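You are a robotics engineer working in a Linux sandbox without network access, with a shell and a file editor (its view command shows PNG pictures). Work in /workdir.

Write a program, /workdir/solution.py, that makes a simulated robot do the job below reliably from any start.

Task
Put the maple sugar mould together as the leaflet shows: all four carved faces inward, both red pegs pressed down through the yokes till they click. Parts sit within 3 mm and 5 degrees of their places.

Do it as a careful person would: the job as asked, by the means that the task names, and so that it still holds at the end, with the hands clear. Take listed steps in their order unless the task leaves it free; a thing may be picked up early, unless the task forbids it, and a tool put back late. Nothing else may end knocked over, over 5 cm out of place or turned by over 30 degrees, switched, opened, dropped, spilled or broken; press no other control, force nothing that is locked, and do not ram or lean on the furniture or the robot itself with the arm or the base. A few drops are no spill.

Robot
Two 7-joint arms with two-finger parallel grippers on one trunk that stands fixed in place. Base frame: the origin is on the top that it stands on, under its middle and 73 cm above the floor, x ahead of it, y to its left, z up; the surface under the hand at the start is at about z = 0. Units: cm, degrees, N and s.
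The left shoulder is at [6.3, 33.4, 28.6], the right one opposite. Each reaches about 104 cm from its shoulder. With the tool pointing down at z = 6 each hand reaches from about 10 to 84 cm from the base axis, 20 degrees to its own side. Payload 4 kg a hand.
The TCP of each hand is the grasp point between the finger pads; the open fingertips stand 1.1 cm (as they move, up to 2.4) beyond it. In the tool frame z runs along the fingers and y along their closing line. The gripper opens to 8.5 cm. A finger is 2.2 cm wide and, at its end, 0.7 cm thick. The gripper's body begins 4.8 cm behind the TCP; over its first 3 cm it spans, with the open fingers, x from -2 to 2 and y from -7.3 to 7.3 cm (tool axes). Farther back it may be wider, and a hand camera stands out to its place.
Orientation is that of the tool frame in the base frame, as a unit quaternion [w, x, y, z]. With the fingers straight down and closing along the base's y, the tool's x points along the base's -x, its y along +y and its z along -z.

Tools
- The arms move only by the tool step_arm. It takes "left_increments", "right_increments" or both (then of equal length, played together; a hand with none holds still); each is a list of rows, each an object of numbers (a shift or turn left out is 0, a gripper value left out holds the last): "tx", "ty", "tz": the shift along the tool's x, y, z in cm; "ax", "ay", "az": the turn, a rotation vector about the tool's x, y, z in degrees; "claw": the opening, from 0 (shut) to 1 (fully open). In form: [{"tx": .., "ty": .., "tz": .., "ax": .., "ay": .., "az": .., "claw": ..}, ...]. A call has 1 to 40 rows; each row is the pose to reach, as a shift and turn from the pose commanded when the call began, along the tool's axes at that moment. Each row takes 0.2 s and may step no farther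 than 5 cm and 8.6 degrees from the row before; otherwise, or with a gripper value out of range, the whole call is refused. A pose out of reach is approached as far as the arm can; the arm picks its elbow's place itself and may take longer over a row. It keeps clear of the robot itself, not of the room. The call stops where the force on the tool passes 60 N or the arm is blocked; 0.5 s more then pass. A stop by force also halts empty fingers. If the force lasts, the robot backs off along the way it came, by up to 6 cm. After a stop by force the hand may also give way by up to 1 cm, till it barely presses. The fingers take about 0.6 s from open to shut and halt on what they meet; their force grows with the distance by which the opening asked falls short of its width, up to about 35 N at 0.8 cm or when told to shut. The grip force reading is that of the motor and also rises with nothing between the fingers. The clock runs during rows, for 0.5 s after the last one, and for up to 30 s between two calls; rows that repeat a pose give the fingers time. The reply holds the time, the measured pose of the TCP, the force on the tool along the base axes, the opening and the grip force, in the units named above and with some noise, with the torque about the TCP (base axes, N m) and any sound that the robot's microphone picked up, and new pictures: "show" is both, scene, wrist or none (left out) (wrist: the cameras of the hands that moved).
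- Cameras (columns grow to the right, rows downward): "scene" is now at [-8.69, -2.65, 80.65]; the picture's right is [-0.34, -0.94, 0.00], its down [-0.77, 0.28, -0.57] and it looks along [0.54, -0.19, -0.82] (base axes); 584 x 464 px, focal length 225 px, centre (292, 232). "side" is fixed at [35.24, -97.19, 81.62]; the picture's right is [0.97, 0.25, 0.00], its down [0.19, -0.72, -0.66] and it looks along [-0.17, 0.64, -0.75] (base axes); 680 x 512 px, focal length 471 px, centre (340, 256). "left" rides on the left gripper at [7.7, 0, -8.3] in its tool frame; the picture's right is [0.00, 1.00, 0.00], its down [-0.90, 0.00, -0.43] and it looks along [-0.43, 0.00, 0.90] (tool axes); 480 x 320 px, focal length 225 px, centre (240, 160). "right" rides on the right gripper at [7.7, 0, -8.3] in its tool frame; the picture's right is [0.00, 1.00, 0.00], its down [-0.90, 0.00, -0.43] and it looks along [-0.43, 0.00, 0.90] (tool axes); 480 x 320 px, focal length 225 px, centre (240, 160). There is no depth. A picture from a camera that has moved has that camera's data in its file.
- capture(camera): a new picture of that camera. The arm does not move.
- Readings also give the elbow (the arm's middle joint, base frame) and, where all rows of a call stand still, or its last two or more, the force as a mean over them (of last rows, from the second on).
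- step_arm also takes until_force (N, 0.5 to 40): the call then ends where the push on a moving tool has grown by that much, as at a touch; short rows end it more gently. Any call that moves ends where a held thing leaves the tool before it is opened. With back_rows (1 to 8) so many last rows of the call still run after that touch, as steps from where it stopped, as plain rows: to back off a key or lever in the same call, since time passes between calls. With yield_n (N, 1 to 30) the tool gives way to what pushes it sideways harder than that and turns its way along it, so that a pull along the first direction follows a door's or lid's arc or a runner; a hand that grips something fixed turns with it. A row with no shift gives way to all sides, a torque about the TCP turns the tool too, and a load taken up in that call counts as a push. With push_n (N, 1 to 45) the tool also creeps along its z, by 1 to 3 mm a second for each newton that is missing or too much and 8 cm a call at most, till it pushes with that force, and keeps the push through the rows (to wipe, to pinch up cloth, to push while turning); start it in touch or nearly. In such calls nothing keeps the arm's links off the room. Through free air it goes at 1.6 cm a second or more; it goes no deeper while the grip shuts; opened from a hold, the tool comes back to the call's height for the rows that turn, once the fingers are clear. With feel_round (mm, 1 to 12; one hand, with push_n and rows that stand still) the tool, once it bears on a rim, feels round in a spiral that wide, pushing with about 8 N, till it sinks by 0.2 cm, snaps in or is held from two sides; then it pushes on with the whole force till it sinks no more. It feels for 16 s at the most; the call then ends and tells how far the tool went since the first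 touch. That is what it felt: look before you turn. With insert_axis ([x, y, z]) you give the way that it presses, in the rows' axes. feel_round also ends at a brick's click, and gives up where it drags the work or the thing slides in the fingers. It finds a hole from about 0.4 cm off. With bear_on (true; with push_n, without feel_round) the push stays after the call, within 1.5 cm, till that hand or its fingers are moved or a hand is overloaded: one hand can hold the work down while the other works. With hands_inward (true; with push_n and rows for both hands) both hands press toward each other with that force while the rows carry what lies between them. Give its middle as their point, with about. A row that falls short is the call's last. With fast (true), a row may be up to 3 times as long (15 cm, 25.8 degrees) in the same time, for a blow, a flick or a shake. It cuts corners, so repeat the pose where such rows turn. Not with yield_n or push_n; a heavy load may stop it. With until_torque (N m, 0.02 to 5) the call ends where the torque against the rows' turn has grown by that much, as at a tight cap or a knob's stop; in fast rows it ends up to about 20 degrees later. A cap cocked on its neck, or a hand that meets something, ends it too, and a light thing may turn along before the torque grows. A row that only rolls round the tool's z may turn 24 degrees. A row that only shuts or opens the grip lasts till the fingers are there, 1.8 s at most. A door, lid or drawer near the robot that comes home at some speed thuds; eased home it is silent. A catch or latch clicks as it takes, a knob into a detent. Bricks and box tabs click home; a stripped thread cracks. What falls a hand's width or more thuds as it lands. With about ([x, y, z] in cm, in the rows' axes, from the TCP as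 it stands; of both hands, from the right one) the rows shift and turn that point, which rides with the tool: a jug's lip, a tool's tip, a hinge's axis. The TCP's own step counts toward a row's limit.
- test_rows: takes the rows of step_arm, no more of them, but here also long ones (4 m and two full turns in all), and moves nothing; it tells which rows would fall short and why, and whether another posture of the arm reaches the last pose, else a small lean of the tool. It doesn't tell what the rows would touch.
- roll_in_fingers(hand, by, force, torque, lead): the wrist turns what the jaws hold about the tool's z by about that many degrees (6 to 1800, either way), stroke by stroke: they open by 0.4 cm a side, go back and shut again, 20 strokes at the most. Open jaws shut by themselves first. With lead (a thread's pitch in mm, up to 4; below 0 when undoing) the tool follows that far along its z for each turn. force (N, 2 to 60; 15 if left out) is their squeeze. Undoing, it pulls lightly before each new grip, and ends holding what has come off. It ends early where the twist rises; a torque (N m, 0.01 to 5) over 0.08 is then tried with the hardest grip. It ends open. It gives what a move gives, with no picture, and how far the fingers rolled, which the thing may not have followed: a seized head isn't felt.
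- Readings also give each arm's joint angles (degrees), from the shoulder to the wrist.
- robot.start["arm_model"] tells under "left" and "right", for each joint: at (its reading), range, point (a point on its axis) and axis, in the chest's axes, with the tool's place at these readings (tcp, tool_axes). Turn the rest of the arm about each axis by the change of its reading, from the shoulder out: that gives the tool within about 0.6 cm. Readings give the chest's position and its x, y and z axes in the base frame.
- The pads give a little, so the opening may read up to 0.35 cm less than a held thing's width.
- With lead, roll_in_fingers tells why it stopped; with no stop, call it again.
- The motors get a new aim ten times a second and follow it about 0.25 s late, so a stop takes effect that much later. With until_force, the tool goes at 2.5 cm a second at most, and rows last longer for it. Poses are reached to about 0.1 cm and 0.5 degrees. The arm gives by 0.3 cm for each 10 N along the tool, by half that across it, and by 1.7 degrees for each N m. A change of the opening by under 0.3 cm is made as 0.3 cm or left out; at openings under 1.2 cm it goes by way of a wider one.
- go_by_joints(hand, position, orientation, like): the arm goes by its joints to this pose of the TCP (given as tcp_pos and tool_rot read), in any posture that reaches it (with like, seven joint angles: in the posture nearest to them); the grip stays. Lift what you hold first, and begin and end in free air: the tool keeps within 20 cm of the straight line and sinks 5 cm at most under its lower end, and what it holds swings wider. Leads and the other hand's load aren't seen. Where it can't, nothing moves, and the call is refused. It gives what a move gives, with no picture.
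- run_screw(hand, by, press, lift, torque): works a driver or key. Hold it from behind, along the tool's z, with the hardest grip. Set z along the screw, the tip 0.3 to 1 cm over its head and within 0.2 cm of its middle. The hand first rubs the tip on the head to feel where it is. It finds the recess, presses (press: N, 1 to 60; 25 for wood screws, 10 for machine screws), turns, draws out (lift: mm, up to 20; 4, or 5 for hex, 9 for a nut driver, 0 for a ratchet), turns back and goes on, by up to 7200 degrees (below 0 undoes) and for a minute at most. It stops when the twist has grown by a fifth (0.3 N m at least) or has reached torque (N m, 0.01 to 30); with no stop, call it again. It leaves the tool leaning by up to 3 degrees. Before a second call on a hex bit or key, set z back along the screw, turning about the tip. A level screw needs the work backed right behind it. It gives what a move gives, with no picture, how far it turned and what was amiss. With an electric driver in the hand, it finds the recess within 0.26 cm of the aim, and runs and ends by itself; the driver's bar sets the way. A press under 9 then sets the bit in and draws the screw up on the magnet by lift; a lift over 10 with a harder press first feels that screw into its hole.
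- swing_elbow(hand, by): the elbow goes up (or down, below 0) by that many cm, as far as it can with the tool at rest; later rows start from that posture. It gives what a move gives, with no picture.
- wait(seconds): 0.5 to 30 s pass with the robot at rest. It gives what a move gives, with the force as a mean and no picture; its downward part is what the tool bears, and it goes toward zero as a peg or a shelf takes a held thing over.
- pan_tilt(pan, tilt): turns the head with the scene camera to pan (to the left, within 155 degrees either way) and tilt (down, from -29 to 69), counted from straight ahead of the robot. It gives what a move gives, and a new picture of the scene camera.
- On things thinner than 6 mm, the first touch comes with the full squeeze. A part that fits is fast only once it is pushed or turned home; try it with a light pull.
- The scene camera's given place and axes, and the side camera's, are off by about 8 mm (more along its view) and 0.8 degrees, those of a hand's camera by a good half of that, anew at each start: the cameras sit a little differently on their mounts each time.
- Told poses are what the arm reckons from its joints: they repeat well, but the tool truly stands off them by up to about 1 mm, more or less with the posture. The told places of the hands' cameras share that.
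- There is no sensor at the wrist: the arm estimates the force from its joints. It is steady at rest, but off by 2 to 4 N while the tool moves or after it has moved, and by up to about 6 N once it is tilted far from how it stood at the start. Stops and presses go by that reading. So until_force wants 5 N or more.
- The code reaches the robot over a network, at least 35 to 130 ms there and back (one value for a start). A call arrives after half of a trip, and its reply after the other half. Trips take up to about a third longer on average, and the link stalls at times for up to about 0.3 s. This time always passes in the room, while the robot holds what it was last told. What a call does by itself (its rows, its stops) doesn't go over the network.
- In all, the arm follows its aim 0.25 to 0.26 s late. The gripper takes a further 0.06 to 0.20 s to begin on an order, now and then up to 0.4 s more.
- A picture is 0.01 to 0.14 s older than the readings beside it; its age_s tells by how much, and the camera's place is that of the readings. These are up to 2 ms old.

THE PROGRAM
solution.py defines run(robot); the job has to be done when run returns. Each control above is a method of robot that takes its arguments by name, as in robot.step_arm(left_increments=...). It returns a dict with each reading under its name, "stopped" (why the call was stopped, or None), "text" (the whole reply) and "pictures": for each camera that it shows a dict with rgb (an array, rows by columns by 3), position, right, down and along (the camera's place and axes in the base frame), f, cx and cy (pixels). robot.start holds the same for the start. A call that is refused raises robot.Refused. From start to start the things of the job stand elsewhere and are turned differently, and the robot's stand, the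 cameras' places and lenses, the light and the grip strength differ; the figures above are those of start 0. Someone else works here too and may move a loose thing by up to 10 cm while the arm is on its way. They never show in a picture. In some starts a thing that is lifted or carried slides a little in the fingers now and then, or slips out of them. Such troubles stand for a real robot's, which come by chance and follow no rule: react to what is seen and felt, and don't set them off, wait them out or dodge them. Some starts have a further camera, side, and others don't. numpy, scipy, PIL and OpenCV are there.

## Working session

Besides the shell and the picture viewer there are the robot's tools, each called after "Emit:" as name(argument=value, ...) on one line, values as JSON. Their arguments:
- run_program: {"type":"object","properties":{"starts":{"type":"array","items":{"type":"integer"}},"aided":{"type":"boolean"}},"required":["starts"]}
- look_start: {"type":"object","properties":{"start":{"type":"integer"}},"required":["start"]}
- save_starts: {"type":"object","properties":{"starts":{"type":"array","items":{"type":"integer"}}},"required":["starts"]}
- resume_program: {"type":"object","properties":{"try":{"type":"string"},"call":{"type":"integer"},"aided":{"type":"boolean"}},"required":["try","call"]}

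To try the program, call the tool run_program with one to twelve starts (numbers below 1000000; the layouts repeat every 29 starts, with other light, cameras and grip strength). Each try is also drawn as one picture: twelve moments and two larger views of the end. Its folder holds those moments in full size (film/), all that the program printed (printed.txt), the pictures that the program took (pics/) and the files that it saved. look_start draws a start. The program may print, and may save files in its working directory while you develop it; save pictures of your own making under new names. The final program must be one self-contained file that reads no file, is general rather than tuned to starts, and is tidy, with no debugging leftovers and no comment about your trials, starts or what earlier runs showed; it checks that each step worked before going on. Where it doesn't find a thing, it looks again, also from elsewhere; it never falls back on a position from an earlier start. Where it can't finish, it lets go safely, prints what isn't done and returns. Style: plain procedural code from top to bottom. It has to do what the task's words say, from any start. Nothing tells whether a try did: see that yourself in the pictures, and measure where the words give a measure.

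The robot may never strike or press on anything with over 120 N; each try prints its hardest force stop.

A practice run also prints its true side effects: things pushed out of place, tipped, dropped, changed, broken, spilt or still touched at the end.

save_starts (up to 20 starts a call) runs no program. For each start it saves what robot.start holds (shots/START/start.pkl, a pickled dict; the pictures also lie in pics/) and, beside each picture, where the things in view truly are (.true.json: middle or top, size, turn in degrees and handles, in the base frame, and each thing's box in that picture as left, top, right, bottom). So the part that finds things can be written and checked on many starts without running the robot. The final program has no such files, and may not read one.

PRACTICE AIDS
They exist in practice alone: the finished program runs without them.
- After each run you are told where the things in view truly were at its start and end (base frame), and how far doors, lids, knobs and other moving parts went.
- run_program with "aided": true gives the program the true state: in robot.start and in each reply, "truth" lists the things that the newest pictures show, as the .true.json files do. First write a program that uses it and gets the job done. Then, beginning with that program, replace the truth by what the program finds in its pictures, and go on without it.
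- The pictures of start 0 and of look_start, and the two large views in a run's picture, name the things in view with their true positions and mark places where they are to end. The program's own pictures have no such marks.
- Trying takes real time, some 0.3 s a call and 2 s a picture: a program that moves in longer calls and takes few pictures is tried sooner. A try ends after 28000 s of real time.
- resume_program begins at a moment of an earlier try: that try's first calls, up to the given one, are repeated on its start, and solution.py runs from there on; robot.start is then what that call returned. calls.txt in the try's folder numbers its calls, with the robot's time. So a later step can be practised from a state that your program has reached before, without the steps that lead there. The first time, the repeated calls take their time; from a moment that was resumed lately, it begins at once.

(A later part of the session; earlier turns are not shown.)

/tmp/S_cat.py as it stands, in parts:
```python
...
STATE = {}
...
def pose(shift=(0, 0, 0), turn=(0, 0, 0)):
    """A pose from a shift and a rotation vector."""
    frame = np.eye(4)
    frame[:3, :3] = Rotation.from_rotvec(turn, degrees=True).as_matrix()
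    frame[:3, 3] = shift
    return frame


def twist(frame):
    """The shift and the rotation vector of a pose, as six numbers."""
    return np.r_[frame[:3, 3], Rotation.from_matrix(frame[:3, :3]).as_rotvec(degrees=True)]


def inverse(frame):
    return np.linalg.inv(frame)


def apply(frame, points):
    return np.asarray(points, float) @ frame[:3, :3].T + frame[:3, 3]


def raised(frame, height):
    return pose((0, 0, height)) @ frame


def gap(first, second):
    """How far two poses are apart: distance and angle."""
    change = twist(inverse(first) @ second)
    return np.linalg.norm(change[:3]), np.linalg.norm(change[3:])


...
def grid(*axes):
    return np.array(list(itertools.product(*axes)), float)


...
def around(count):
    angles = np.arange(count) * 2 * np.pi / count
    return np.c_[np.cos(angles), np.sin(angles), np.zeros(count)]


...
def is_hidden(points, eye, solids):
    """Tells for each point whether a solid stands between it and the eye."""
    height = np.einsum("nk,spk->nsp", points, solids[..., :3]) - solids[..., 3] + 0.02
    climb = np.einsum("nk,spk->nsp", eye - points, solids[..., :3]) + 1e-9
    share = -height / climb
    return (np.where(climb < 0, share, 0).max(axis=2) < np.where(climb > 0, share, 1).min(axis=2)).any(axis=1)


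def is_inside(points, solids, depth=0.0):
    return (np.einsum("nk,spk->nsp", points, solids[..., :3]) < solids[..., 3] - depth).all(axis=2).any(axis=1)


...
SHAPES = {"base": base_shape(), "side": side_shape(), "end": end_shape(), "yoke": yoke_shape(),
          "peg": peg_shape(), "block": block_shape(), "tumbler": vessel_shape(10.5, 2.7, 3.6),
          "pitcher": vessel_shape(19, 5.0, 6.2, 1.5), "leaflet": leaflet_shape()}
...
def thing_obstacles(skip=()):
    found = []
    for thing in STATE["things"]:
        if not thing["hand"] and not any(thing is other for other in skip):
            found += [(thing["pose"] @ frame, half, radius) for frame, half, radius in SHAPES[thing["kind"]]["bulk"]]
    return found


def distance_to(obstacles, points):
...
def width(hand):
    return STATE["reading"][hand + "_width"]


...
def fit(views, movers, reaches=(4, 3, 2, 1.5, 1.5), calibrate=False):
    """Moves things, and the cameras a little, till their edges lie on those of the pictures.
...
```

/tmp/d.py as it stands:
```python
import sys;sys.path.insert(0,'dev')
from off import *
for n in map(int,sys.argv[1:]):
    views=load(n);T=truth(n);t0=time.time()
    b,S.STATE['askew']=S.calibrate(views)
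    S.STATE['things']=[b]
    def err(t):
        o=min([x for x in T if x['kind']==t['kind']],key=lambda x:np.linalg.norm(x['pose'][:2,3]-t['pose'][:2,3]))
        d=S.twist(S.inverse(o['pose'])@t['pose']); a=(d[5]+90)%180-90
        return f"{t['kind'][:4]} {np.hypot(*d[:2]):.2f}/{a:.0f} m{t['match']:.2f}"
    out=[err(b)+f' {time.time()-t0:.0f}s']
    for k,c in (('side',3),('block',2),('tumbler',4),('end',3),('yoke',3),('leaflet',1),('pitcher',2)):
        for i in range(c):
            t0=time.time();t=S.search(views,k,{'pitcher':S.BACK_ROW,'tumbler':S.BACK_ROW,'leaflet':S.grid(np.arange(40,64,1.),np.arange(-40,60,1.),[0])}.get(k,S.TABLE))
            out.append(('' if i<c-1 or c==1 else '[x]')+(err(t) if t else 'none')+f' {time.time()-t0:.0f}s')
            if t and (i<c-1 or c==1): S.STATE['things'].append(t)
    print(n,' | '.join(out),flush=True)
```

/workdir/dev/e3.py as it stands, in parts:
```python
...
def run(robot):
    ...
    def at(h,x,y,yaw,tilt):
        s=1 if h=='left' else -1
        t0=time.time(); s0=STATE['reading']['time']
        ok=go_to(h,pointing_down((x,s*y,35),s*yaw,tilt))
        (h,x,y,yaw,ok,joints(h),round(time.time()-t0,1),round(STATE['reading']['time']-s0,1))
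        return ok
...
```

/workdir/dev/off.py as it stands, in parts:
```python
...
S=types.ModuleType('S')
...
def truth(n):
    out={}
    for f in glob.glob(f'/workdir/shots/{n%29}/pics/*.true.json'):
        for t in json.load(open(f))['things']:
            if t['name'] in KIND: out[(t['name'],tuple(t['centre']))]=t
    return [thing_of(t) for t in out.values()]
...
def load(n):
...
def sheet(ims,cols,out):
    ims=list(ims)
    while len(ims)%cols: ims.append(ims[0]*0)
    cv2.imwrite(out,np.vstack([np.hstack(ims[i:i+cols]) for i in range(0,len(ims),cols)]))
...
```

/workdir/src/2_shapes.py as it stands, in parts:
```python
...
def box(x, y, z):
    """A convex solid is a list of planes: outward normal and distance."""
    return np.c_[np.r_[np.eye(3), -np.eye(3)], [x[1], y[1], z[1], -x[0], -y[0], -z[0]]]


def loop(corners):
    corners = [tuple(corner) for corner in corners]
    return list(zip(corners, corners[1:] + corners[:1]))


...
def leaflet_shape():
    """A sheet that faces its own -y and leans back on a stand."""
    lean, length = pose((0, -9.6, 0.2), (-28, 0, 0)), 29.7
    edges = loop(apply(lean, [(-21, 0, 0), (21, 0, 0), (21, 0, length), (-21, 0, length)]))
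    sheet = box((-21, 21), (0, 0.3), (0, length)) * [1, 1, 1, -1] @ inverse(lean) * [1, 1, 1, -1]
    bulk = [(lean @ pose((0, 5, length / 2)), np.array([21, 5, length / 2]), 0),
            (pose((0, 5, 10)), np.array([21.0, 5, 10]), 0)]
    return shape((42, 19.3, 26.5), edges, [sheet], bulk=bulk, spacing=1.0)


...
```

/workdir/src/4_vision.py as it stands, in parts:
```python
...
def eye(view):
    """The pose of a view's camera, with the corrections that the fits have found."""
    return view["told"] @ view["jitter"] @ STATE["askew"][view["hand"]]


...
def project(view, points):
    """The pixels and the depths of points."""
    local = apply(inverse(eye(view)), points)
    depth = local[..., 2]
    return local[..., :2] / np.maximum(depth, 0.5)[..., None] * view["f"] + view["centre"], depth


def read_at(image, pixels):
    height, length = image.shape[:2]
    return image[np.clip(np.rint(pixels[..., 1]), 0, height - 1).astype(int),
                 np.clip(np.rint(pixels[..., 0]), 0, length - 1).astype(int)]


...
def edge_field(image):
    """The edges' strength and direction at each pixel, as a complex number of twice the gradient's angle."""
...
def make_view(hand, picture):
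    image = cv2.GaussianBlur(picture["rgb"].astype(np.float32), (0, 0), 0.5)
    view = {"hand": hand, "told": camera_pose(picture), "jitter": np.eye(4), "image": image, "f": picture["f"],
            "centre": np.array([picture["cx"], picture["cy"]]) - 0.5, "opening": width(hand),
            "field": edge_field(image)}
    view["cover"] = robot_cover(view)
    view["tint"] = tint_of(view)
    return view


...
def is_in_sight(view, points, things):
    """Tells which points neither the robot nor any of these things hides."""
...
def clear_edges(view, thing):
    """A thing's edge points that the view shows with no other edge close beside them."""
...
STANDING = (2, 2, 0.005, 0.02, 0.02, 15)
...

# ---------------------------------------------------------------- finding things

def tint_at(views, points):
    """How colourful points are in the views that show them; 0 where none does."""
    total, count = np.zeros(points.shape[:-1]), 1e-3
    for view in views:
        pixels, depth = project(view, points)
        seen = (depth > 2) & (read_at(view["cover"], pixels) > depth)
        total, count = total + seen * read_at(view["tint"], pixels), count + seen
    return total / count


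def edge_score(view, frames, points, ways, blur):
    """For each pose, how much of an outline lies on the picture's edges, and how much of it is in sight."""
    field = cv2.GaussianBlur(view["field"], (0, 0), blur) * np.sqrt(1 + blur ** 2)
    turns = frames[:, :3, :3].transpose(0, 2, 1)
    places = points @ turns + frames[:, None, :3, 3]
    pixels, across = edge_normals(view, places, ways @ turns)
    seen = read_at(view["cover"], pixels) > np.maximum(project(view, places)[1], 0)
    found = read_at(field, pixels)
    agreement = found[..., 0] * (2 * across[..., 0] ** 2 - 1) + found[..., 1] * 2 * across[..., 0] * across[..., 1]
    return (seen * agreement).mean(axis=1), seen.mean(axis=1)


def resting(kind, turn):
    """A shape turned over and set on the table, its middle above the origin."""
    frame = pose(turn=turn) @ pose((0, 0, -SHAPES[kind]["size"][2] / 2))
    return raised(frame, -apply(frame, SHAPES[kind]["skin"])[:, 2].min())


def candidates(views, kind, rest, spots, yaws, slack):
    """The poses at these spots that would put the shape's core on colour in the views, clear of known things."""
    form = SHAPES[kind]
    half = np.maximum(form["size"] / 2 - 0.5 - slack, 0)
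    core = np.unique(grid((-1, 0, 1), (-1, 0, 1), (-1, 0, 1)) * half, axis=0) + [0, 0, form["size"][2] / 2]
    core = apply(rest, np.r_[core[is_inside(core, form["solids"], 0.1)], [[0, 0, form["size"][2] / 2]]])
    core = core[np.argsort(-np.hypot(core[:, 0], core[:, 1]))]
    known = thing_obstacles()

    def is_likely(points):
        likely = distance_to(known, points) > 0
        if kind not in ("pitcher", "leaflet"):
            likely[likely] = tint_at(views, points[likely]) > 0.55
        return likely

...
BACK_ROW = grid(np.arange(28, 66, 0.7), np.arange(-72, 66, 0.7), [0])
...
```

View /workdir/dev/m1.png

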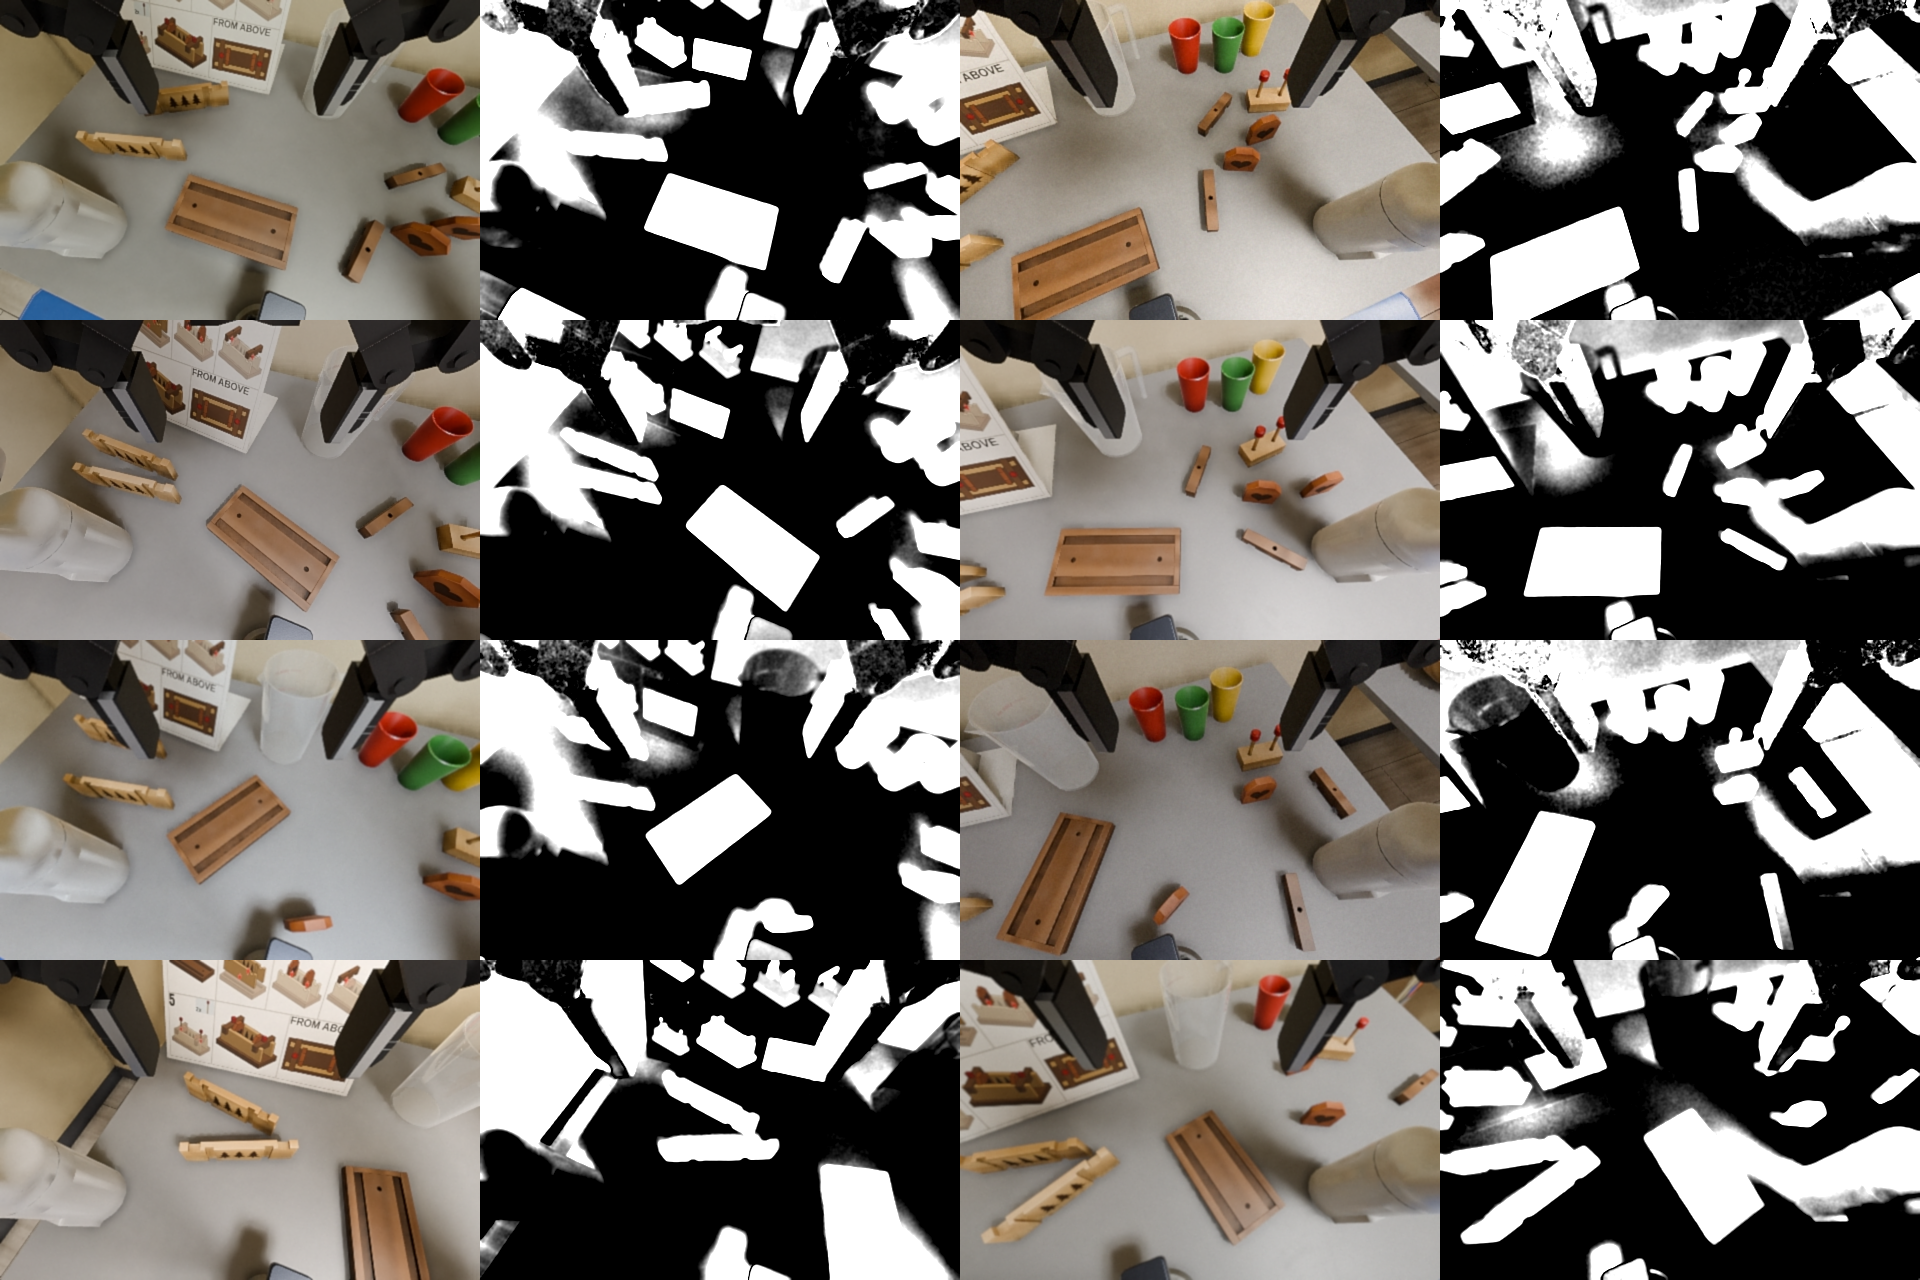

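```bash
cd /workdir && cat > /tmp/g.py <<'E'
import sys;sys.path.insert(0,'dev')
from off import *
D={k:[] for k in ('base','side','end','yoke','block','table','out')}
for n in (25,16,17,4,5,8,27,2,1,9):
    views=load(n);T=truth(n);S.STATE['things']=T
    wood=[t for t in T if t['kind'] in('base','side','end','yoke','block')]
    S.fit(views,[(t,(.05,.05,.005,.02,.02,.5)) for t in wood],(12,12,10,8,8,6,6,4,4,2,2),True)
    print(n,len(views),[S.twist(S.STATE['askew'][h]).round(2) for h in S.HANDS],np.round([t['match'] for t in wood],2))
    for v in views:
        hue=np.log(cv2.GaussianBlur(v['image'],(0,0),.8)+8); hue=np.dstack([hue[...,0]-hue[...,1],hue[...,1]-hue[...,2]])
        P=S.grid(np.arange(2,42,1.),np.arange(-55,45,1.),[0]);P=P[S.distance_to(S.thing_obstacles(),P)>.7];P=P[S.is_in_sight(v,P,T)]
        if len(P)<50: continue
        tb=S.read_at(hue,S.project(v,P)[0]);g=np.median(tb,0);D['table'].append(tb-g)
        P=np.r_[S.grid(np.arange(70,100,2.),np.arange(-70,70,2.),[0]),S.grid(np.arange(0,60,2.),np.arange(80,100,2.),[0])];P=P[S.is_in_sight(v,P,T)];D['out'].append(S.read_at(hue,S.project(v,P)[0])-g)
        for t in wood:
            f=S.SHAPES[t['kind']];P=(np.random.rand(150,3)-[.5,.5,0])*f['size'];P=S.apply(t['pose'],P[S.is_inside(P,f['solids'],.35)]);P=P[S.is_in_sight(v,P,[o for o in T if o is not t])]
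            D[t['kind']].append(S.read_at(hue,S.project(v,P)[0])-g)
ims=[]
for k in D:
    d=np.concatenate(D[k]);H=np.histogram2d(d[:,1],d[:,0],[np.linspace(-.2,1,241)]*2)[0]
    im=cv2.applyColorMap((np.log1p(H)/np.log1p(H.max())*255).astype(np.uint8),cv2.COLORMAP_TURBO);im=cv2.resize(im,None,fx=2,fy=2,interpolation=0);im[::40,::2]=128;im[::2,::40]=128;im[80]=255;im[:,80]=255
    cv2.putText(im,k,(300,30),0,1,(255,255,255),2);ims.append(im)
sheet(ims,4,'dev/m1.png')
E
python3 /tmp/g.py
```

```text
25 18 [array([-0.02,  0.02, -0.34, -0.21, -0.25, -0.15]), array([ 0.23, -0.02,  0.81,  0.3 , -0.07, -0.17])] [0.98 0.93 0.89 0.95 0.88 0.96 0.93 0.94]
16 18 [array([ 0.41, -0.05,  1.1 ,  0.18, -0.13, -0.5 ]), array([-0.16,  0.02, -0.4 , -0.18, -0.29,  0.63])] [0.97 0.85 0.9  0.91 0.89 0.89 0.88 0.93]
17 18 [array([-0.05,  0.39,  0.85, -0.21, -0.02,  0.  ]), array([ 0.12,  0.21, -0.14,  0.46, -0.05,  0.  ])] [0.92 0.77 0.87 0.93 0.72 0.9  0.85 0.9 ]
4 18 [array([-0.05, -0.28, -0.07, -0.05,  0.3 , -0.28]), array([-0.39,  0.25, -0.24, -0.08, -0.07,  0.33])] [0.97 0.91 0.92 0.94 0.93 0.91 0.91 0.97]
5 18 [array([-0.11, -0.05,  0.76,  0.31,  0.24,  0.34]), array([-0.15,  0.4 , -0.57, -0.04,  0.18, -0.38])] [0.97 0.86 0.87 0.86 0.85 0.86 0.93 0.93]
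8 18 [array([-0.11, -0.22, -0.41, -0.02, -0.51, -0.36]), array([ 0.15, -0.22,  0.58,  0.36, -0.04,  0.19])] [0.98 0.88 0.88 0.91 0.86 0.91 0.93 0.95]
27 18 [array([ 0.26,  0.83,  0.25,  0.3 , -0.03, -0.5 ]), array([ 0.2 , -0.3 ,  0.3 , -0.4 , -0.43,  0.08])] [0.87 0.79 0.78 0.82 0.72 0.75 0.88 0.81]
2 18 [array([ 0.07,  0.16, -0.42, -0.1 ,  0.34, -0.26]), array([ 0.21,  0.1 , -0.25, -0.01,  0.12, -0.37])] [0.98 0.92 0.87 0.92 0.94 0.89 0.93 0.93]
1 18 [array([-0.02,  0.03,  0.23, -0.3 ,  0.15, -0.29]), array([ 0.03, -0.25,  0.04, -0.09, -0.03,  0.58])] [0.97 0.85 0.8  0.88 0.83 0.83 0.83 0.93]
9 18 [array([ 0.36,  0.28,  0.93, -0.14, -0.35, -0.43]), array([-0.3 , -0.17,  0.63, -0.04, -0.48, -0.36])] [0.88 0.8  0.79 0.28 0.78 0.76 0.6  0.83]
```

View /workdir/dev/m1.png

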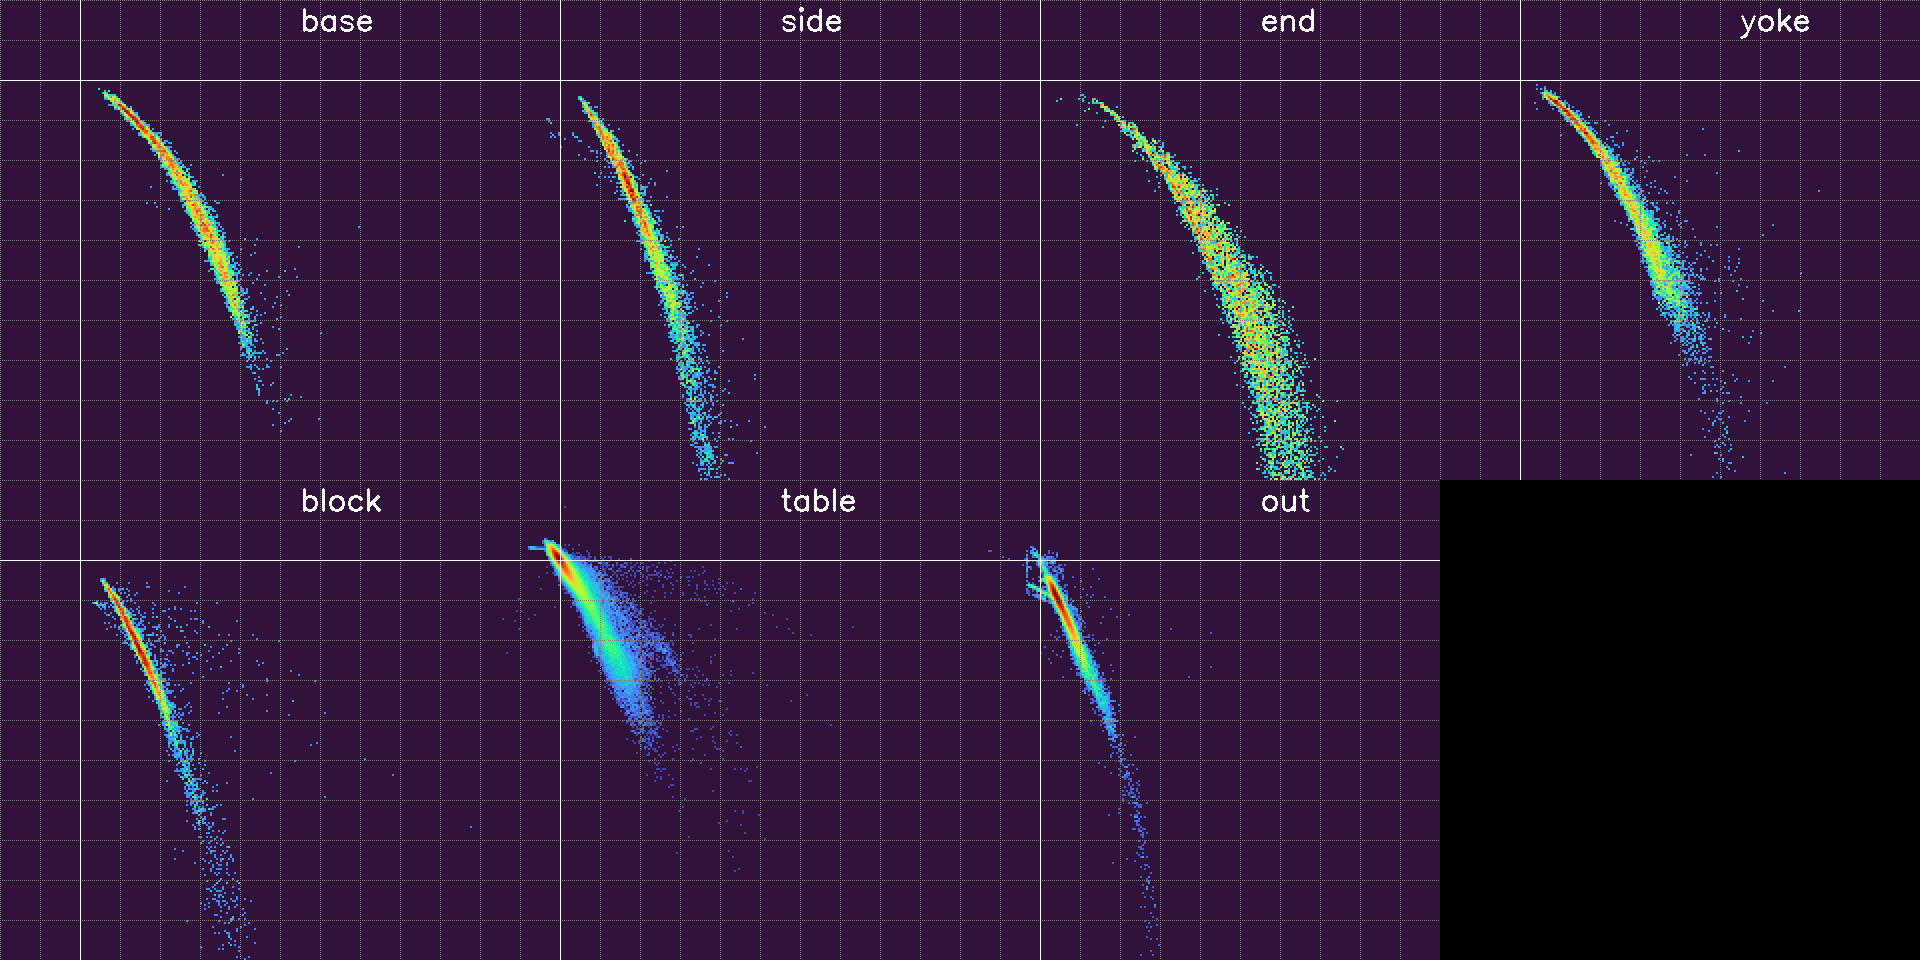

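```bash
cd /workdir && sed -i 's/^ASKEW = .*/ASKEW = np.array([0.3, 0.3, 0.7, 0.4, 0.4, 0.4])/; s/points\[likely\]) > 0.55/points[likely]) > 0.5/' src/4_vision.py && sed -i 's/^TABLE = .*/TABLE = grid(np.arange(-3, 52, 0.5), np.arange(-72, 60, 0.5), [0])/' src/4_vision.py; export OMP_NUM_THREADS=1; time (python3 /tmp/d.py 25 1 16 17 4 & python3 /tmp/d.py 2 9 5 8 27; wait)
```

```text
25 base 0.24/-0 m0.95 5s | side 0.25/-0 m0.92 12s | side 0.27/0 m0.88 12s | [x]side 3.11/-0 m0.41 12s | bloc 0.04/-0 m0.90 7s | [x]bloc 79.15/-14 m0.42 6s | tumb 0.06/90 m0.82 1s | tumb 0.05/89 m0.84 1s | tumb 0.09/90 m0.83 1s | [x]tumb 6.94/-90 m0.13 1s | end 0.13/-0 m0.88 6s | end 0.10/-1 m0.96 6s | [x]end 55.04/2 m0.39 6s | yoke 0.13/0 m0.93 9s | yoke 0.04/0 m0.95 9s | [x]yoke 51.92/-16 m0.37 10s | leaf 2.14/-3 m0.37 8s | pitc 0.21/61 m0.58 2s | [x]pitc 34.72/63 m0.16 2s
2 base 0.20/-0 m0.90 7s | side 0.12/-0 m0.94 15s | side 0.22/0 m0.91 15s | [x]side 1.69/1 m0.34 14s | bloc 0.10/-0 m0.84 8s | [x]bloc 54.07/-14 m0.35 8s | tumb 0.23/-90 m0.64 1s | tumb 0.20/-86 m0.72 1s | tumb 0.23/89 m0.66 1s | [x]tumb 29.87/-89 m0.17 1s | end 0.03/-0 m0.86 6s | end 0.04/0 m0.79 7s | [x]end 56.90/22 m0.36 7s | yoke 0.08/-0 m0.86 9s | yoke 0.09/-1 m0.87 10s | [x]yoke 54.30/-53 m0.41 9s | leaf 3.16/1 m0.34 8s | pitc 0.37/62 m0.42 2s | [x]pitc 66.58/60 m0.11 2s
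1 base 0.05/-0 m0.97 5s | side 0.03/0 m0.85 12s | side 0.12/0 m0.84 11s | [x]side 2.04/0 m0.32 12s | bloc 0.09/-0 m0.88 6s | [x]bloc 62.95/-1 m0.32 6s | tumb 0.05/-89 m0.70 1s | tumb 0.12/-89 m0.67 1s | tumb 0.09/-90 m0.60 1s | [x]tumb 58.76/-90 m0.24 1s | end 0.10/1 m0.79 6s | end 0.16/0 m0.77 6s | [x]end 1.36/1 m0.39 6s | yoke 0.24/0 m0.87 8s | yoke 0.17/0 m0.77 8s | [x]yoke 72.66/-73 m0.40 8s | leaf 2.58/-2 m0.31 7s | pitc 0.33/56 m0.38 2s | [x]pitc 70.26/60 m0.08 2s
16 base 0.08/0 m0.98 4s | side 0.10/-1 m0.90 10s | side 0.10/-0 m0.85 10s | [x]side 2.70/-0 m0.39 10s | bloc 0.04/0 m0.89 5s | [x]bloc 56.20/-33 m0.39 6s | tumb 0.09/89 m0.77 1s | tumb 0.06/88 m0.76 1s | tumb 0.09/-90 m0.84 1s | [x]tumb 68.20/-90 m0.16 1s | end 0.08/-0 m0.90 4s | end 0.02/-0 m0.91 5s | [x]end 55.82/4 m0.38 5s | yoke 0.06/0 m0.90 7s | yoke 0.05/0 m0.85 7s | [x]yoke 44.81/-73 m0.30 8s | leaf 1.55/-0 m0.31 7s | pitc 0.26/62 m0.41 2s | [x]pitc 86.50/60 m0.08 2s
9 base 0.21/-0 m0.84 12s | side 0.03/0 m0.80 42s | side 0.03/0 m0.77 40s | [x]side 1.41/-0 m0.26 39s | bloc 0.17/0 m0.71 14s | [x]bloc 52.99/33 m0.37 12s | tumb 0.22/89 m0.73 1s | tumb 0.16/88 m0.59 1s | tumb 0.14/88 m0.55 1s | [x]tumb 78.77/-90 m0.12 1s | end 0.19/2 m0.75 11s | end 0.20/-0 m0.67 8s | [x]end 19.30/31 m0.28 10s | yoke 0.25/-1 m0.74 16s | yoke 0.19/-1 m0.72 17s | [x]yoke 76.62/-32 m0.38 19s | leaf 2.39/-0 m0.26 8s | pitc 0.36/56 m0.32 2s | [x]pitc 64.10/60 m0.16 2s
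17 base 0.22/0 m0.82 8s | side 0.15/-1 m0.62 12s | side 0.63/-1 m0.40 13s | [x]side 1.92/-0 m0.18 11s | bloc 0.09/0 m0.70 6s | [x]bloc 19.28/73 m0.13 6s | tumb 0.24/-85 m0.58 1s | tumb 0.20/89 m0.53 1s | tumb 0.37/89 m0.52 1s | [x]tumb 10.15/-90 m0.07 1s | end 0.11/0 m0.80 6s | end 0.19/-0 m0.69 6s | [x]end 46.29/72 m0.26 6s | yoke 0.19/-1 m0.82 9s | yoke 0.17/-0 m0.74 8s | [x]yoke 22.20/-12 m0.11 9s | leaf 2.59/1 m0.16 8s | pitc 0.40/58 m0.40 2s | [x]pitc 28.78/60 m0.15 2s
5 base 0.20/-0 m0.78 7s | side 0.26/-0 m0.77 22s | side 0.11/0 m0.73 19s | [x]side 2.67/0 m0.35 20s | bloc 0.11/0 m0.78 10s | [x]bloc 65.13/-11 m0.43 9s | tumb 0.06/-89 m0.75 1s | tumb 0.12/-90 m0.60 1s | tumb 0.13/-89 m0.57 1s | [x]tumb 6.87/-90 m0.19 1s | end 0.08/0 m0.80 8s | end 0.05/1 m0.76 8s | [x]end 51.05/27 m0.36 8s | yoke 0.15/0 m0.83 11s | yoke 61.50/46 m0.50 11s | [x]yoke 0.18/-0 m0.80 11s | leaf 2.83/-4 m0.29 7s | pitc 0.38/62 m0.43 2s | [x]pitc 62.05/61 m0.13 2s
4 base 0.08/0 m0.98 4s | side 0.16/-0 m0.91 12s | side 0.09/0 m0.92 12s | [x]side 1.65/-0 m0.44 10s | bloc 0.07/-0 m0.94 6s | [x]bloc 26.35/-30 m0.30 6s | tumb 0.12/-90 m0.75 1s | tumb 0.12/88 m0.73 1s | tumb 0.08/90 m0.75 1s | [x]tumb 31.02/-88 m0.23 1s | end 0.15/1 m0.90 5s | end 0.17/1 m0.82 6s | [x]end 56.04/27 m0.37 7s | yoke 0.13/0 m0.92 9s | yoke 0.07/0 m0.90 8s | [x]yoke 42.36/21 m0.42 9s | leaf 2.42/-2 m0.27 7s | pitc 0.29/61 m0.50 2s | [x]pitc 69.37/60 m0.14 2s
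Still running in the background as job /tmp/bash_jobs.1000/2bdd92bd04b5 (pid 2087).
```

```bash
cd /workdir && kill -- -$(cat /tmp/bash_jobs.1000/2bdd92bd04b5/pid) 2>/dev/null; python3 - <<'E'
s=open('src/4_vision.py').read()
s=s[:s.index('# ---------------------------------------------------------------- finding things')]
s=s.replace('''"opening": width(hand),
            "field": edge_field(image)}''','''"opening": width(hand)}''')
s+='''# ---------------------------------------------------------------- finding things

CELL = 0.25
TABLE = (-14, 72, -84, 72)


def plane_evidence(views, height, area):
    """Edges and colour on a level plane, as the mean of the views that show each spot of an area."""
    x, y = np.meshgrid(np.arange(*area[:2], CELL), np.arange(*area[2:], CELL))
    spots = np.dstack([x, y, np.full(x.shape, height)]).astype(np.float32)
    total, count = np.zeros(spots.shape, np.float32), np.full(x.shape + (1,), 0.3 + len(views) / 20, np.float32)
    for view in views:
        pixels, depth = project(view, spots)
        seen = (read_at(view["cover"], pixels) > np.maximum(depth, 0))[..., None]
        smooth = cv2.GaussianBlur(view["image"], (0, 0), 0.4 * CELL * view["f"] / max(eye(view)[2, 3] - height, 8))
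        flat = cv2.remap(smooth, pixels.astype(np.float32), None, cv2.INTER_LINEAR)
        total += seen * np.dstack([edge_field(flat), read_at(view["tint"], pixels)])
        count += seen
    return total / count


def resting(kind, turn):
    """A shape turned over and set on the table, its middle above the origin."""
    frame = pose(turn=turn) @ pose((0, 0, -SHAPES[kind]["size"][2] / 2))
    return raised(frame, -apply(frame, SHAPES[kind]["skin"])[:, 2].min())


def likely_poses(views, kind, area, rest, blur=0.2):
    """Poses of a resting shape at which its level edges meet those of the views, the best first."""
    form = SHAPES[kind]
    points, ways, _ = form["edges"]
    hidden = sum(is_hidden(points, apply(inverse(rest), 15 * way + [0, 0, 45]), form["solids"]) for way in around(6))
    points, ways = apply(rest, points), ways @ rest[:3, :3].T
    level = (np.abs(ways[:, 2]) < 0.1) & (hidden <= (3 if kind == "leaflet" else 1))
    points, ways = points[level], ways[level]
    reach = np.hypot(points[:, 0], points[:, 1]).max()
    yaws = np.arange(0, 360, np.degrees((0.2 + blur) / reach))
    if np.allclose(rest, np.eye(4)):
        yaws = [0] if form["cones"] else yaws[yaws > 180] if kind != "leaflet" else yaws[np.abs(yaws - 270) < 30]
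    heights, middle = np.round(points[:, 2] * 2.5), int(reach / CELL) + 2
    layers = [heights == height for height in np.unique(heights) if (heights == height).mean() > 0.1]
    planes = [cv2.copyMakeBorder(cv2.GaussianBlur(plane_evidence(views, points[layer, 2].mean(), area), (0, 0),
                                                  blur / CELL), *[middle] * 4, cv2.BORDER_CONSTANT) for layer in layers]
    colour = 0.0 if kind in ("pitcher", "leaflet") else 0.03 / (0.1 + blur)
    best, best_yaw = -1.0, 0.0
    for yaw in yaws:
        turn, score = pose(turn=(0, 0, yaw)), 0
        for layer, plane in zip(layers, planes):
            cells = np.rint(apply(turn, points[layer])[:, :2] / CELL).astype(int) + middle
            doubled = -(apply(turn, ways[layer]) @ [1, 1j, 0]) ** 2
            template = np.zeros((2 * middle + 1, 2 * middle + 1, 3), np.float32)
            np.add.at(template, (cells[:, 1], cells[:, 0]), np.c_[doubled.real, doubled.imag, colour + 0 * doubled.real])
            score = score + cv2.matchTemplate(plane, template, cv2.TM_CCORR)
        best, best_yaw = np.maximum(best, score), np.where(score > best, yaw, best_yaw)
    rows, columns = np.nonzero(best >= cv2.dilate(best, np.ones((5, 5))))
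    order = np.argsort(-best[rows, columns])[:200]
    return [pose((area[0] + CELL * column, area[2] + CELL * row, 0), (0, 0, best_yaw[row, column])) @ rest
            for row, column in zip(rows[order], columns[order])]


def new_thing(kind, frame):
    return {"kind": kind, "pose": frame, "hand": None, "held": None, "match": 0.0, "count": 0}


def is_taken(kind, frame, things):
    """Tells whether a shape at this pose would stand in one of these things."""
    skin = apply(frame, SHAPES[kind]["skin"])
    return any(is_inside(apply(inverse(thing["pose"]), skin), SHAPES[thing["kind"]]["solids"], -0.15).mean() > 0.1
               for thing in things if not thing["hand"])


def search(views, kind, area=TABLE, turn=(0, 0, 0), wanted=1, loose=STANDING):
    """Fits for further things of a kind that rest in an area, the best first; the poor ones too."""
    tried = []
    for frame in likely_poses(views, kind, area, resting(kind, turn)):
        good = [thing for thing in tried if thing["match"] > 0.65]
        if len(good) >= wanted or len(tried) >= wanted + 4:
            break
        if not is_taken(kind, frame, STATE["things"] + good):
            twins = [new_thing(kind, frame @ pose(turn=(0, 0, yaw))) for yaw in (0, 180)[:1 + (kind == "side")]]
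            for twin in twins:
                fit([dict(view) for view in views], [(twin, loose)])
            tried.append(max(twins, key=lambda thing: thing["match"]))
    found = []
    for thing in sorted(tried, key=lambda thing: -thing["match"] * thing["count"] / (thing["count"] + 60)):
        if not is_taken(kind, thing["pose"], found):
            found.append(thing)
    return found[:wanted]


def area_round(frame, reach):
    return frame[0, 3] - reach, frame[0, 3] + reach, frame[1, 3] - reach, frame[1, 3] + reach


def nearest_twin(frame, wanted):
    """Of a pose and the same turned end for end, the one that lies more like the wanted one."""
    return frame @ pose(turn=(0, 0, 180 * (frame[:3, 0] @ wanted[:3, 0] < 0)))


def calibrate(views):
    """Finds the base in each picture by itself, and from that how the cameras sit on their mounts."""
    for frame in likely_poses(views, "base", TABLE, np.eye(4), 0.6)[:3]:
        base, useful = new_thing("base", frame), []
        for view in views:
            if len(clear_edges(view, base)[0]) > 200:
                own, = search([view], "base", area_round(frame, 15), loose=(2, 2, 1, 0.5, 0.5, 15))
                change = frame @ inverse(nearest_twin(own["pose"], frame))
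                if own["match"] > 0.6 and gap(frame, nearest_twin(own["pose"], frame))[0] < 3.5:
                    useful.append(dict(view, jitter=inverse(view["told"]) @ change @ view["told"]))
        if len(useful) >= 2:
            fit(useful, [(base, STANDING)], (3, 3, 3, 2, 2, 1.5), calibrate=True)
            return base
    return None
'''
open('src/4_vision.py','w').write(s)
E
cat > /tmp/d.py <<'E'
import sys;sys.path.insert(0,'dev')
from off import *
for n in map(int,sys.argv[1:]):
    views=load(n);T=truth(n);t0=time.time()
    b=S.calibrate(views)
    S.STATE['things']=[b]
    def err(t):
        o=min([x for x in T if x['kind']==t['kind']],key=lambda x:np.linalg.norm(x['pose'][:2,3]-t['pose'][:2,3]))
        d=S.twist(S.inverse(o['pose'])@t['pose']); a=(d[5]+90)%180-90 if t['kind']!='side' else d[5]
        return (f"{np.hypot(*d[:2]):.1f}/{a:.0f}!" if np.hypot(*d[:2])>.5 or (abs(a)>3 and t['kind'] not in('tumbler','pitcher')) else '')+f"{t['match']:.2f}"
    out=['base '+err(b)+f' {time.time()-t0:.0f}s']
    for k,c in (('side',2),('block',1),('tumbler',3),('end',2),('yoke',2),('leaflet',1),('pitcher',1)):
            t0=time.time();F=S.search(views,k,wanted=c)
            out.append(k[:4]+' '+' '.join(map(err,F))+f' {time.time()-t0:.0f}s')
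            S.STATE['things']+=F
            if k in('block',): S.fit(views,[(t,S.STANDING) for t in S.STATE['things'] if t['match']>.55],calibrate=True)
    print(n,' | '.join(out),flush=True)
E
export OMP_NUM_THREADS=1; time (python3 /tmp/d.py 25 1 16 17 4 & python3 /tmp/d.py 2 9 5 8 27; wait)
```

```text
2 base 0.98 9s | side 0.94 0.93 9s | bloc 0.90 3s | tumb 0.81 0.77 0.78 1s | end 0.89 0.87 4s | yoke 0.93 0.91 3s | leaf 19.2/-0!0.50 32s | pitc 0.39 1s
25 base 0.98 14s | side 0.94 0.89 8s | bloc 0.90 2s | tumb 0.87 0.86 0.78 1s | end 0.96 0.88 4s | yoke 0.95 0.93 4s | leaf 0.8/-0!0.76 35s | pitc 0.44 1s
9 base 0.89 10s | side 0.84 0.82 7s | bloc 0.81 2s | tumb 0.63 0.69 0.54 1s | end 0.81 0.70 3s | yoke 0.76 0.72 3s | leaf 0.72 40s | pitc 0.20 1s
1 base 0.97 11s | side 0.86 0.84 8s | bloc 0.87 2s | tumb 0.72 0.74 0.64 1s | end 0.80 0.80 4s | yoke 0.89 0.82 3s | leaf 105.7/-85!0.53 38s | pitc 0.31 1s
5 base 0.96 9s | side 0.87 0.85 8s | bloc 0.87 2s | tumb 0.82 0.77 0.81 1s | end 0.87 0.86 4s | yoke 0.94 0.86 3s | leaf 19.2/0!0.51 35s | pitc 0.38 1s
16 base 0.96 13s | side 0.90 0.85 8s | bloc 0.88 3s | tumb 0.81 0.77 0.68 1s | end 0.90 0.89 4s | yoke 0.91 0.90 4s | leaf 19.3/1!0.52 37s | pitc 0.32 1s
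8 base 0.98 12s | side 0.89 0.87 9s | bloc 0.92 2s | tumb 0.81 0.82 0.77 1s | end 0.89 0.88 4s | yoke 0.91 0.90 3s | leaf 19.1/-0!0.43 39s | pitc 0.53 1s
17 base 0.96 14s | side 0.86 0.77 9s | bloc 0.88 3s | tumb 0.84 0.79 0.75 1s | end 0.89 0.87 4s | yoke 0.91 0.85 3s | leaf 19.1/0!0.42 38s | pitc 0.35 2s
27 base 0.92 11s | side 0.85 0.83 8s | bloc 0.76 2s | tumb 0.75 0.64 0.58 1s | end 0.79 0.74 3s | yoke 0.82 0.83 3s | leaf 0.69 37s | pitc 0.39 1s
4 base 0.98 12s | side 0.93 0.91 8s | bloc 0.94 2s | tumb 0.76 0.76 0.76 1s | end 0.91 0.89 4s | yoke 0.95 0.90 3s | leaf 18.9/-0!0.43 37s | pitc 0.50 1s
real	5m58.951s
user	11m29.002s
sys	0m2.256s
```

```bash
cd /workdir && cat > /tmp/e.py <<'E'
import sys;sys.path.insert(0,'dev')
from off import *
ims=[]
for n,i in ((25,9),(9,8)):
    views=load(n);T=truth(n);S.STATE['things']=T
    wood=[t for t in T if t['kind'] in('base','side','end','yoke','block')]
    S.fit(views,[(t,(.05,.05,.005,.02,.02,.5)) for t in wood],(12,12,8,8,6,6,4,4,2,2),True)
    L=[t for t in T if t['kind']=='leaflet'][0];a=S.twist(L['pose'])
    S.fit(views,[(L,S.STANDING)],(6,6,4,4,3,2));print(S.twist(L['pose'])-a,L['match'])
    sc=20;X,Z=np.meshgrid(np.arange(-23*sc,23*sc)/sc,np.arange(31*sc,-sc,-1)/sc)
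    u=S.project(views[i],S.apply(L['pose']@S.pose((0,-9.6,.2),(-28,0,0)),np.dstack([X,X*0,Z])))[0]
    im=cv2.remap(views[i]['image'],u.astype(np.float32),None,cv2.INTER_CUBIC).clip(0,255).astype(np.uint8)[:,:,::-1].copy()
    im[sc::5*sc,::3]=(255,0,0);im[::3,3*sc::5*sc]=(255,0,0);ims.append(im)
sheet(ims,2,'dev/m1.png')
E
python3 /tmp/e.py
```

```text
[-0.18  -0.11  -0.     0.002  0.006 -0.29 ] 0.7676983262544376
[ 0.032  0.011  0.002 -0.008  0.006 -0.406] 0.7696689043430923
```

View /workdir/dev/m1.png

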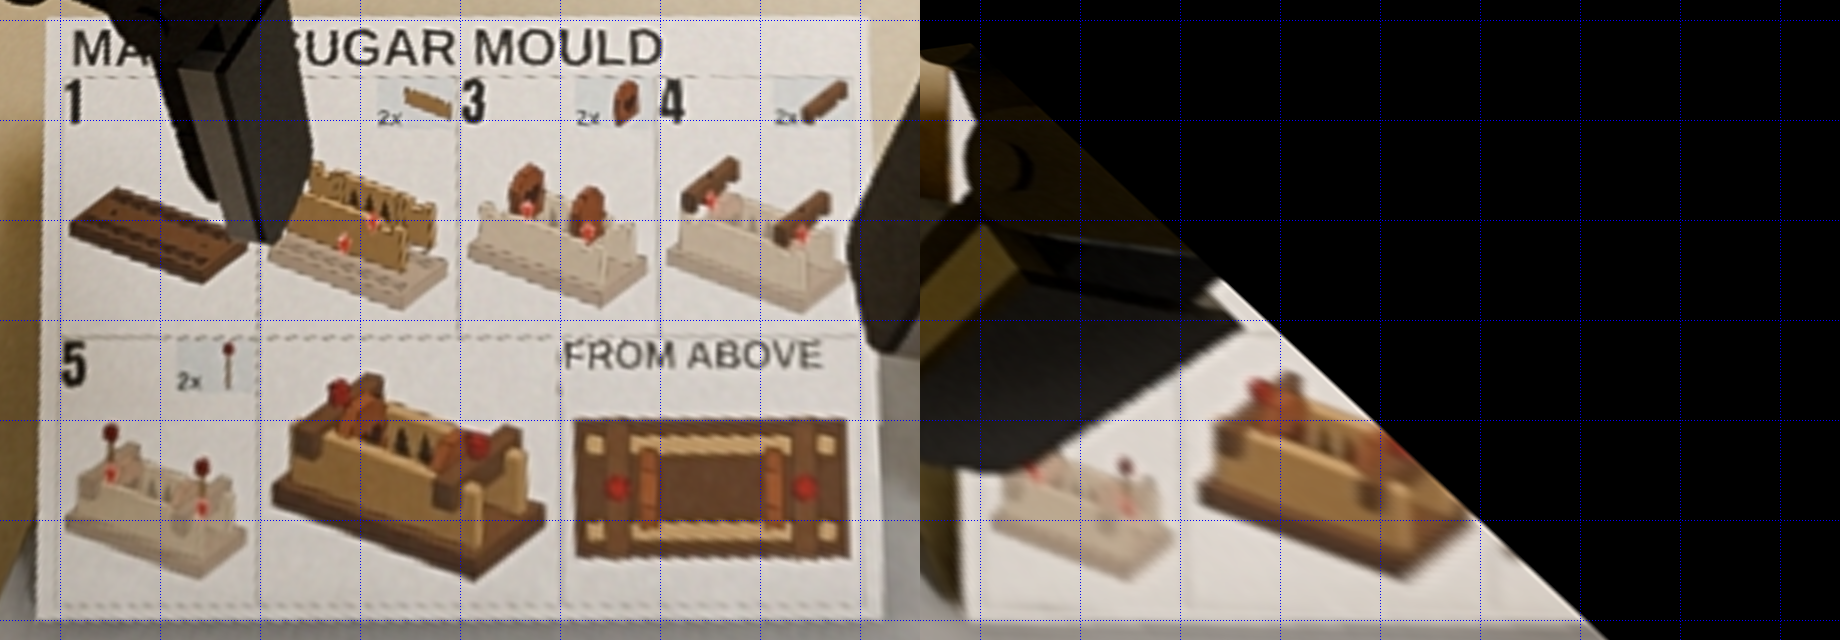

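```bash
cd /workdir && python3 - <<'E'
s=open('src/2_shapes.py').read()
s=s.replace('''"""A sheet that faces its own -y and leans back on a stand."""''','''"""A sheet that faces its own -y and leans back on a stand; its dark plan of the mould helps to find it."""''')
s=s.replace("(-28, 0, 0)), 29.7","(-30, 0, 0)), 30.3")
s=s.replace('''    sheet = box(''','''    edges += 3 * loop(apply(lean, [(5.8, 0, 3.1), (19.5, 0, 3.1), (19.5, 0, 10.2), (5.8, 0, 10.2)]))
    sheet = box(''')
open('src/2_shapes.py','w').write(s)
s=open('src/4_vision.py').read()
s=s.replace("yaws = np.arange(0, 360, np.degrees((0.2 + blur) / reach))","yaws = np.arange(0, 360, np.degrees((0.2 + blur) / min(reach, 12)))").replace("np.abs(yaws - 270) < 30","np.abs(yaws - 270) < 25")
s=s.replace("TABLE = (-14, 72, -84, 72)","TABLE, BACK_ROW = (-10, 64, -80, 68), (26, 72, -72, 80)")
open('src/4_vision.py','w').write(s)
E
sed -i "s/for k,c in (.*/for k,c in (('leaflet',1),('pitcher',1)):/; s/S.search(views,k,wanted=c)/S.search(views,k,S.BACK_ROW,wanted=c)/" /tmp/d.py
export OMP_NUM_THREADS=1; time (python3 /tmp/d.py 25 1 16 17 4 & python3 /tmp/d.py 2 9 5 8 27; wait)
```

```text
2 base 0.98 11s | leaf 0.76 24s | pitc 0.40 1s
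25 base 0.98 12s | leaf 0.87 27s | pitc 0.54 1s
9 base 0.89 11s | leaf 0.67 29s | pitc 0.19 1s
1 base 0.97 11s | leaf 0.64 30s | pitc 0.31 1s
5 base 0.96 11s | leaf 0.66 24s | pitc 0.39 1s
16 base 0.96 10s | leaf 0.69 27s | pitc 0.43 1s
8 base 0.98 10s | leaf 0.77 27s | pitc 0.47 1s
17 base 0.96 14s | leaf 0.63 26s | pitc 0.29 1s
27 base 0.92 10s | leaf 0.67 31s | pitc 0.38 1s
4 base 0.98 14s | leaf 0.78 30s | pitc 0.54 1s
real	3m31.678s
user	6m36.004s
sys	0m1.754s
```

```bash
cd /workdir && cat > /tmp/p.py <<'E'
import sys;sys.path.insert(0,'dev')
from off import *
import cProfile,pstats
views=load(25)
def f():
    S.calibrate(views); S.search(views,'leaflet',S.BACK_ROW); S.search(views,'side',wanted=2)
cProfile.run('f()','/tmp/prof');pstats.Stats('/tmp/prof').sort_stats('tottime').print_stats(8)
E
OMP_NUM_THREADS=1 python3 /tmp/p.py | tail -14
```

```text
   Ordered by: internal time
   List reduced from 204 to 8 due to restriction <8>

   ncalls  tottime  percall  cumtime  percall filename:lineno(function)
     2183   38.027    0.017   38.027    0.017 {matchTemplate}
       16    0.767    0.048   42.903    2.681 /tmp/S_cat.py:821(likely_poses)
     6113    0.682    0.000    0.682    0.000 {method 'reduce' of 'numpy.ufunc' objects}
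     1348    0.674    0.001    0.674    0.001 {remap}
     8277    0.454    0.000    0.505    0.000 /tmp/S_cat.py:36(apply)
     1695    0.391    0.000    0.802    0.000 /tmp/S_cat.py:576(project)
      528    0.364    0.001    0.501    0.001 /tmp/S_cat.py:583(read_at)
      139    0.312    0.002    0.947    0.007 /tmp/S_cat.py:622(edge_field)
```

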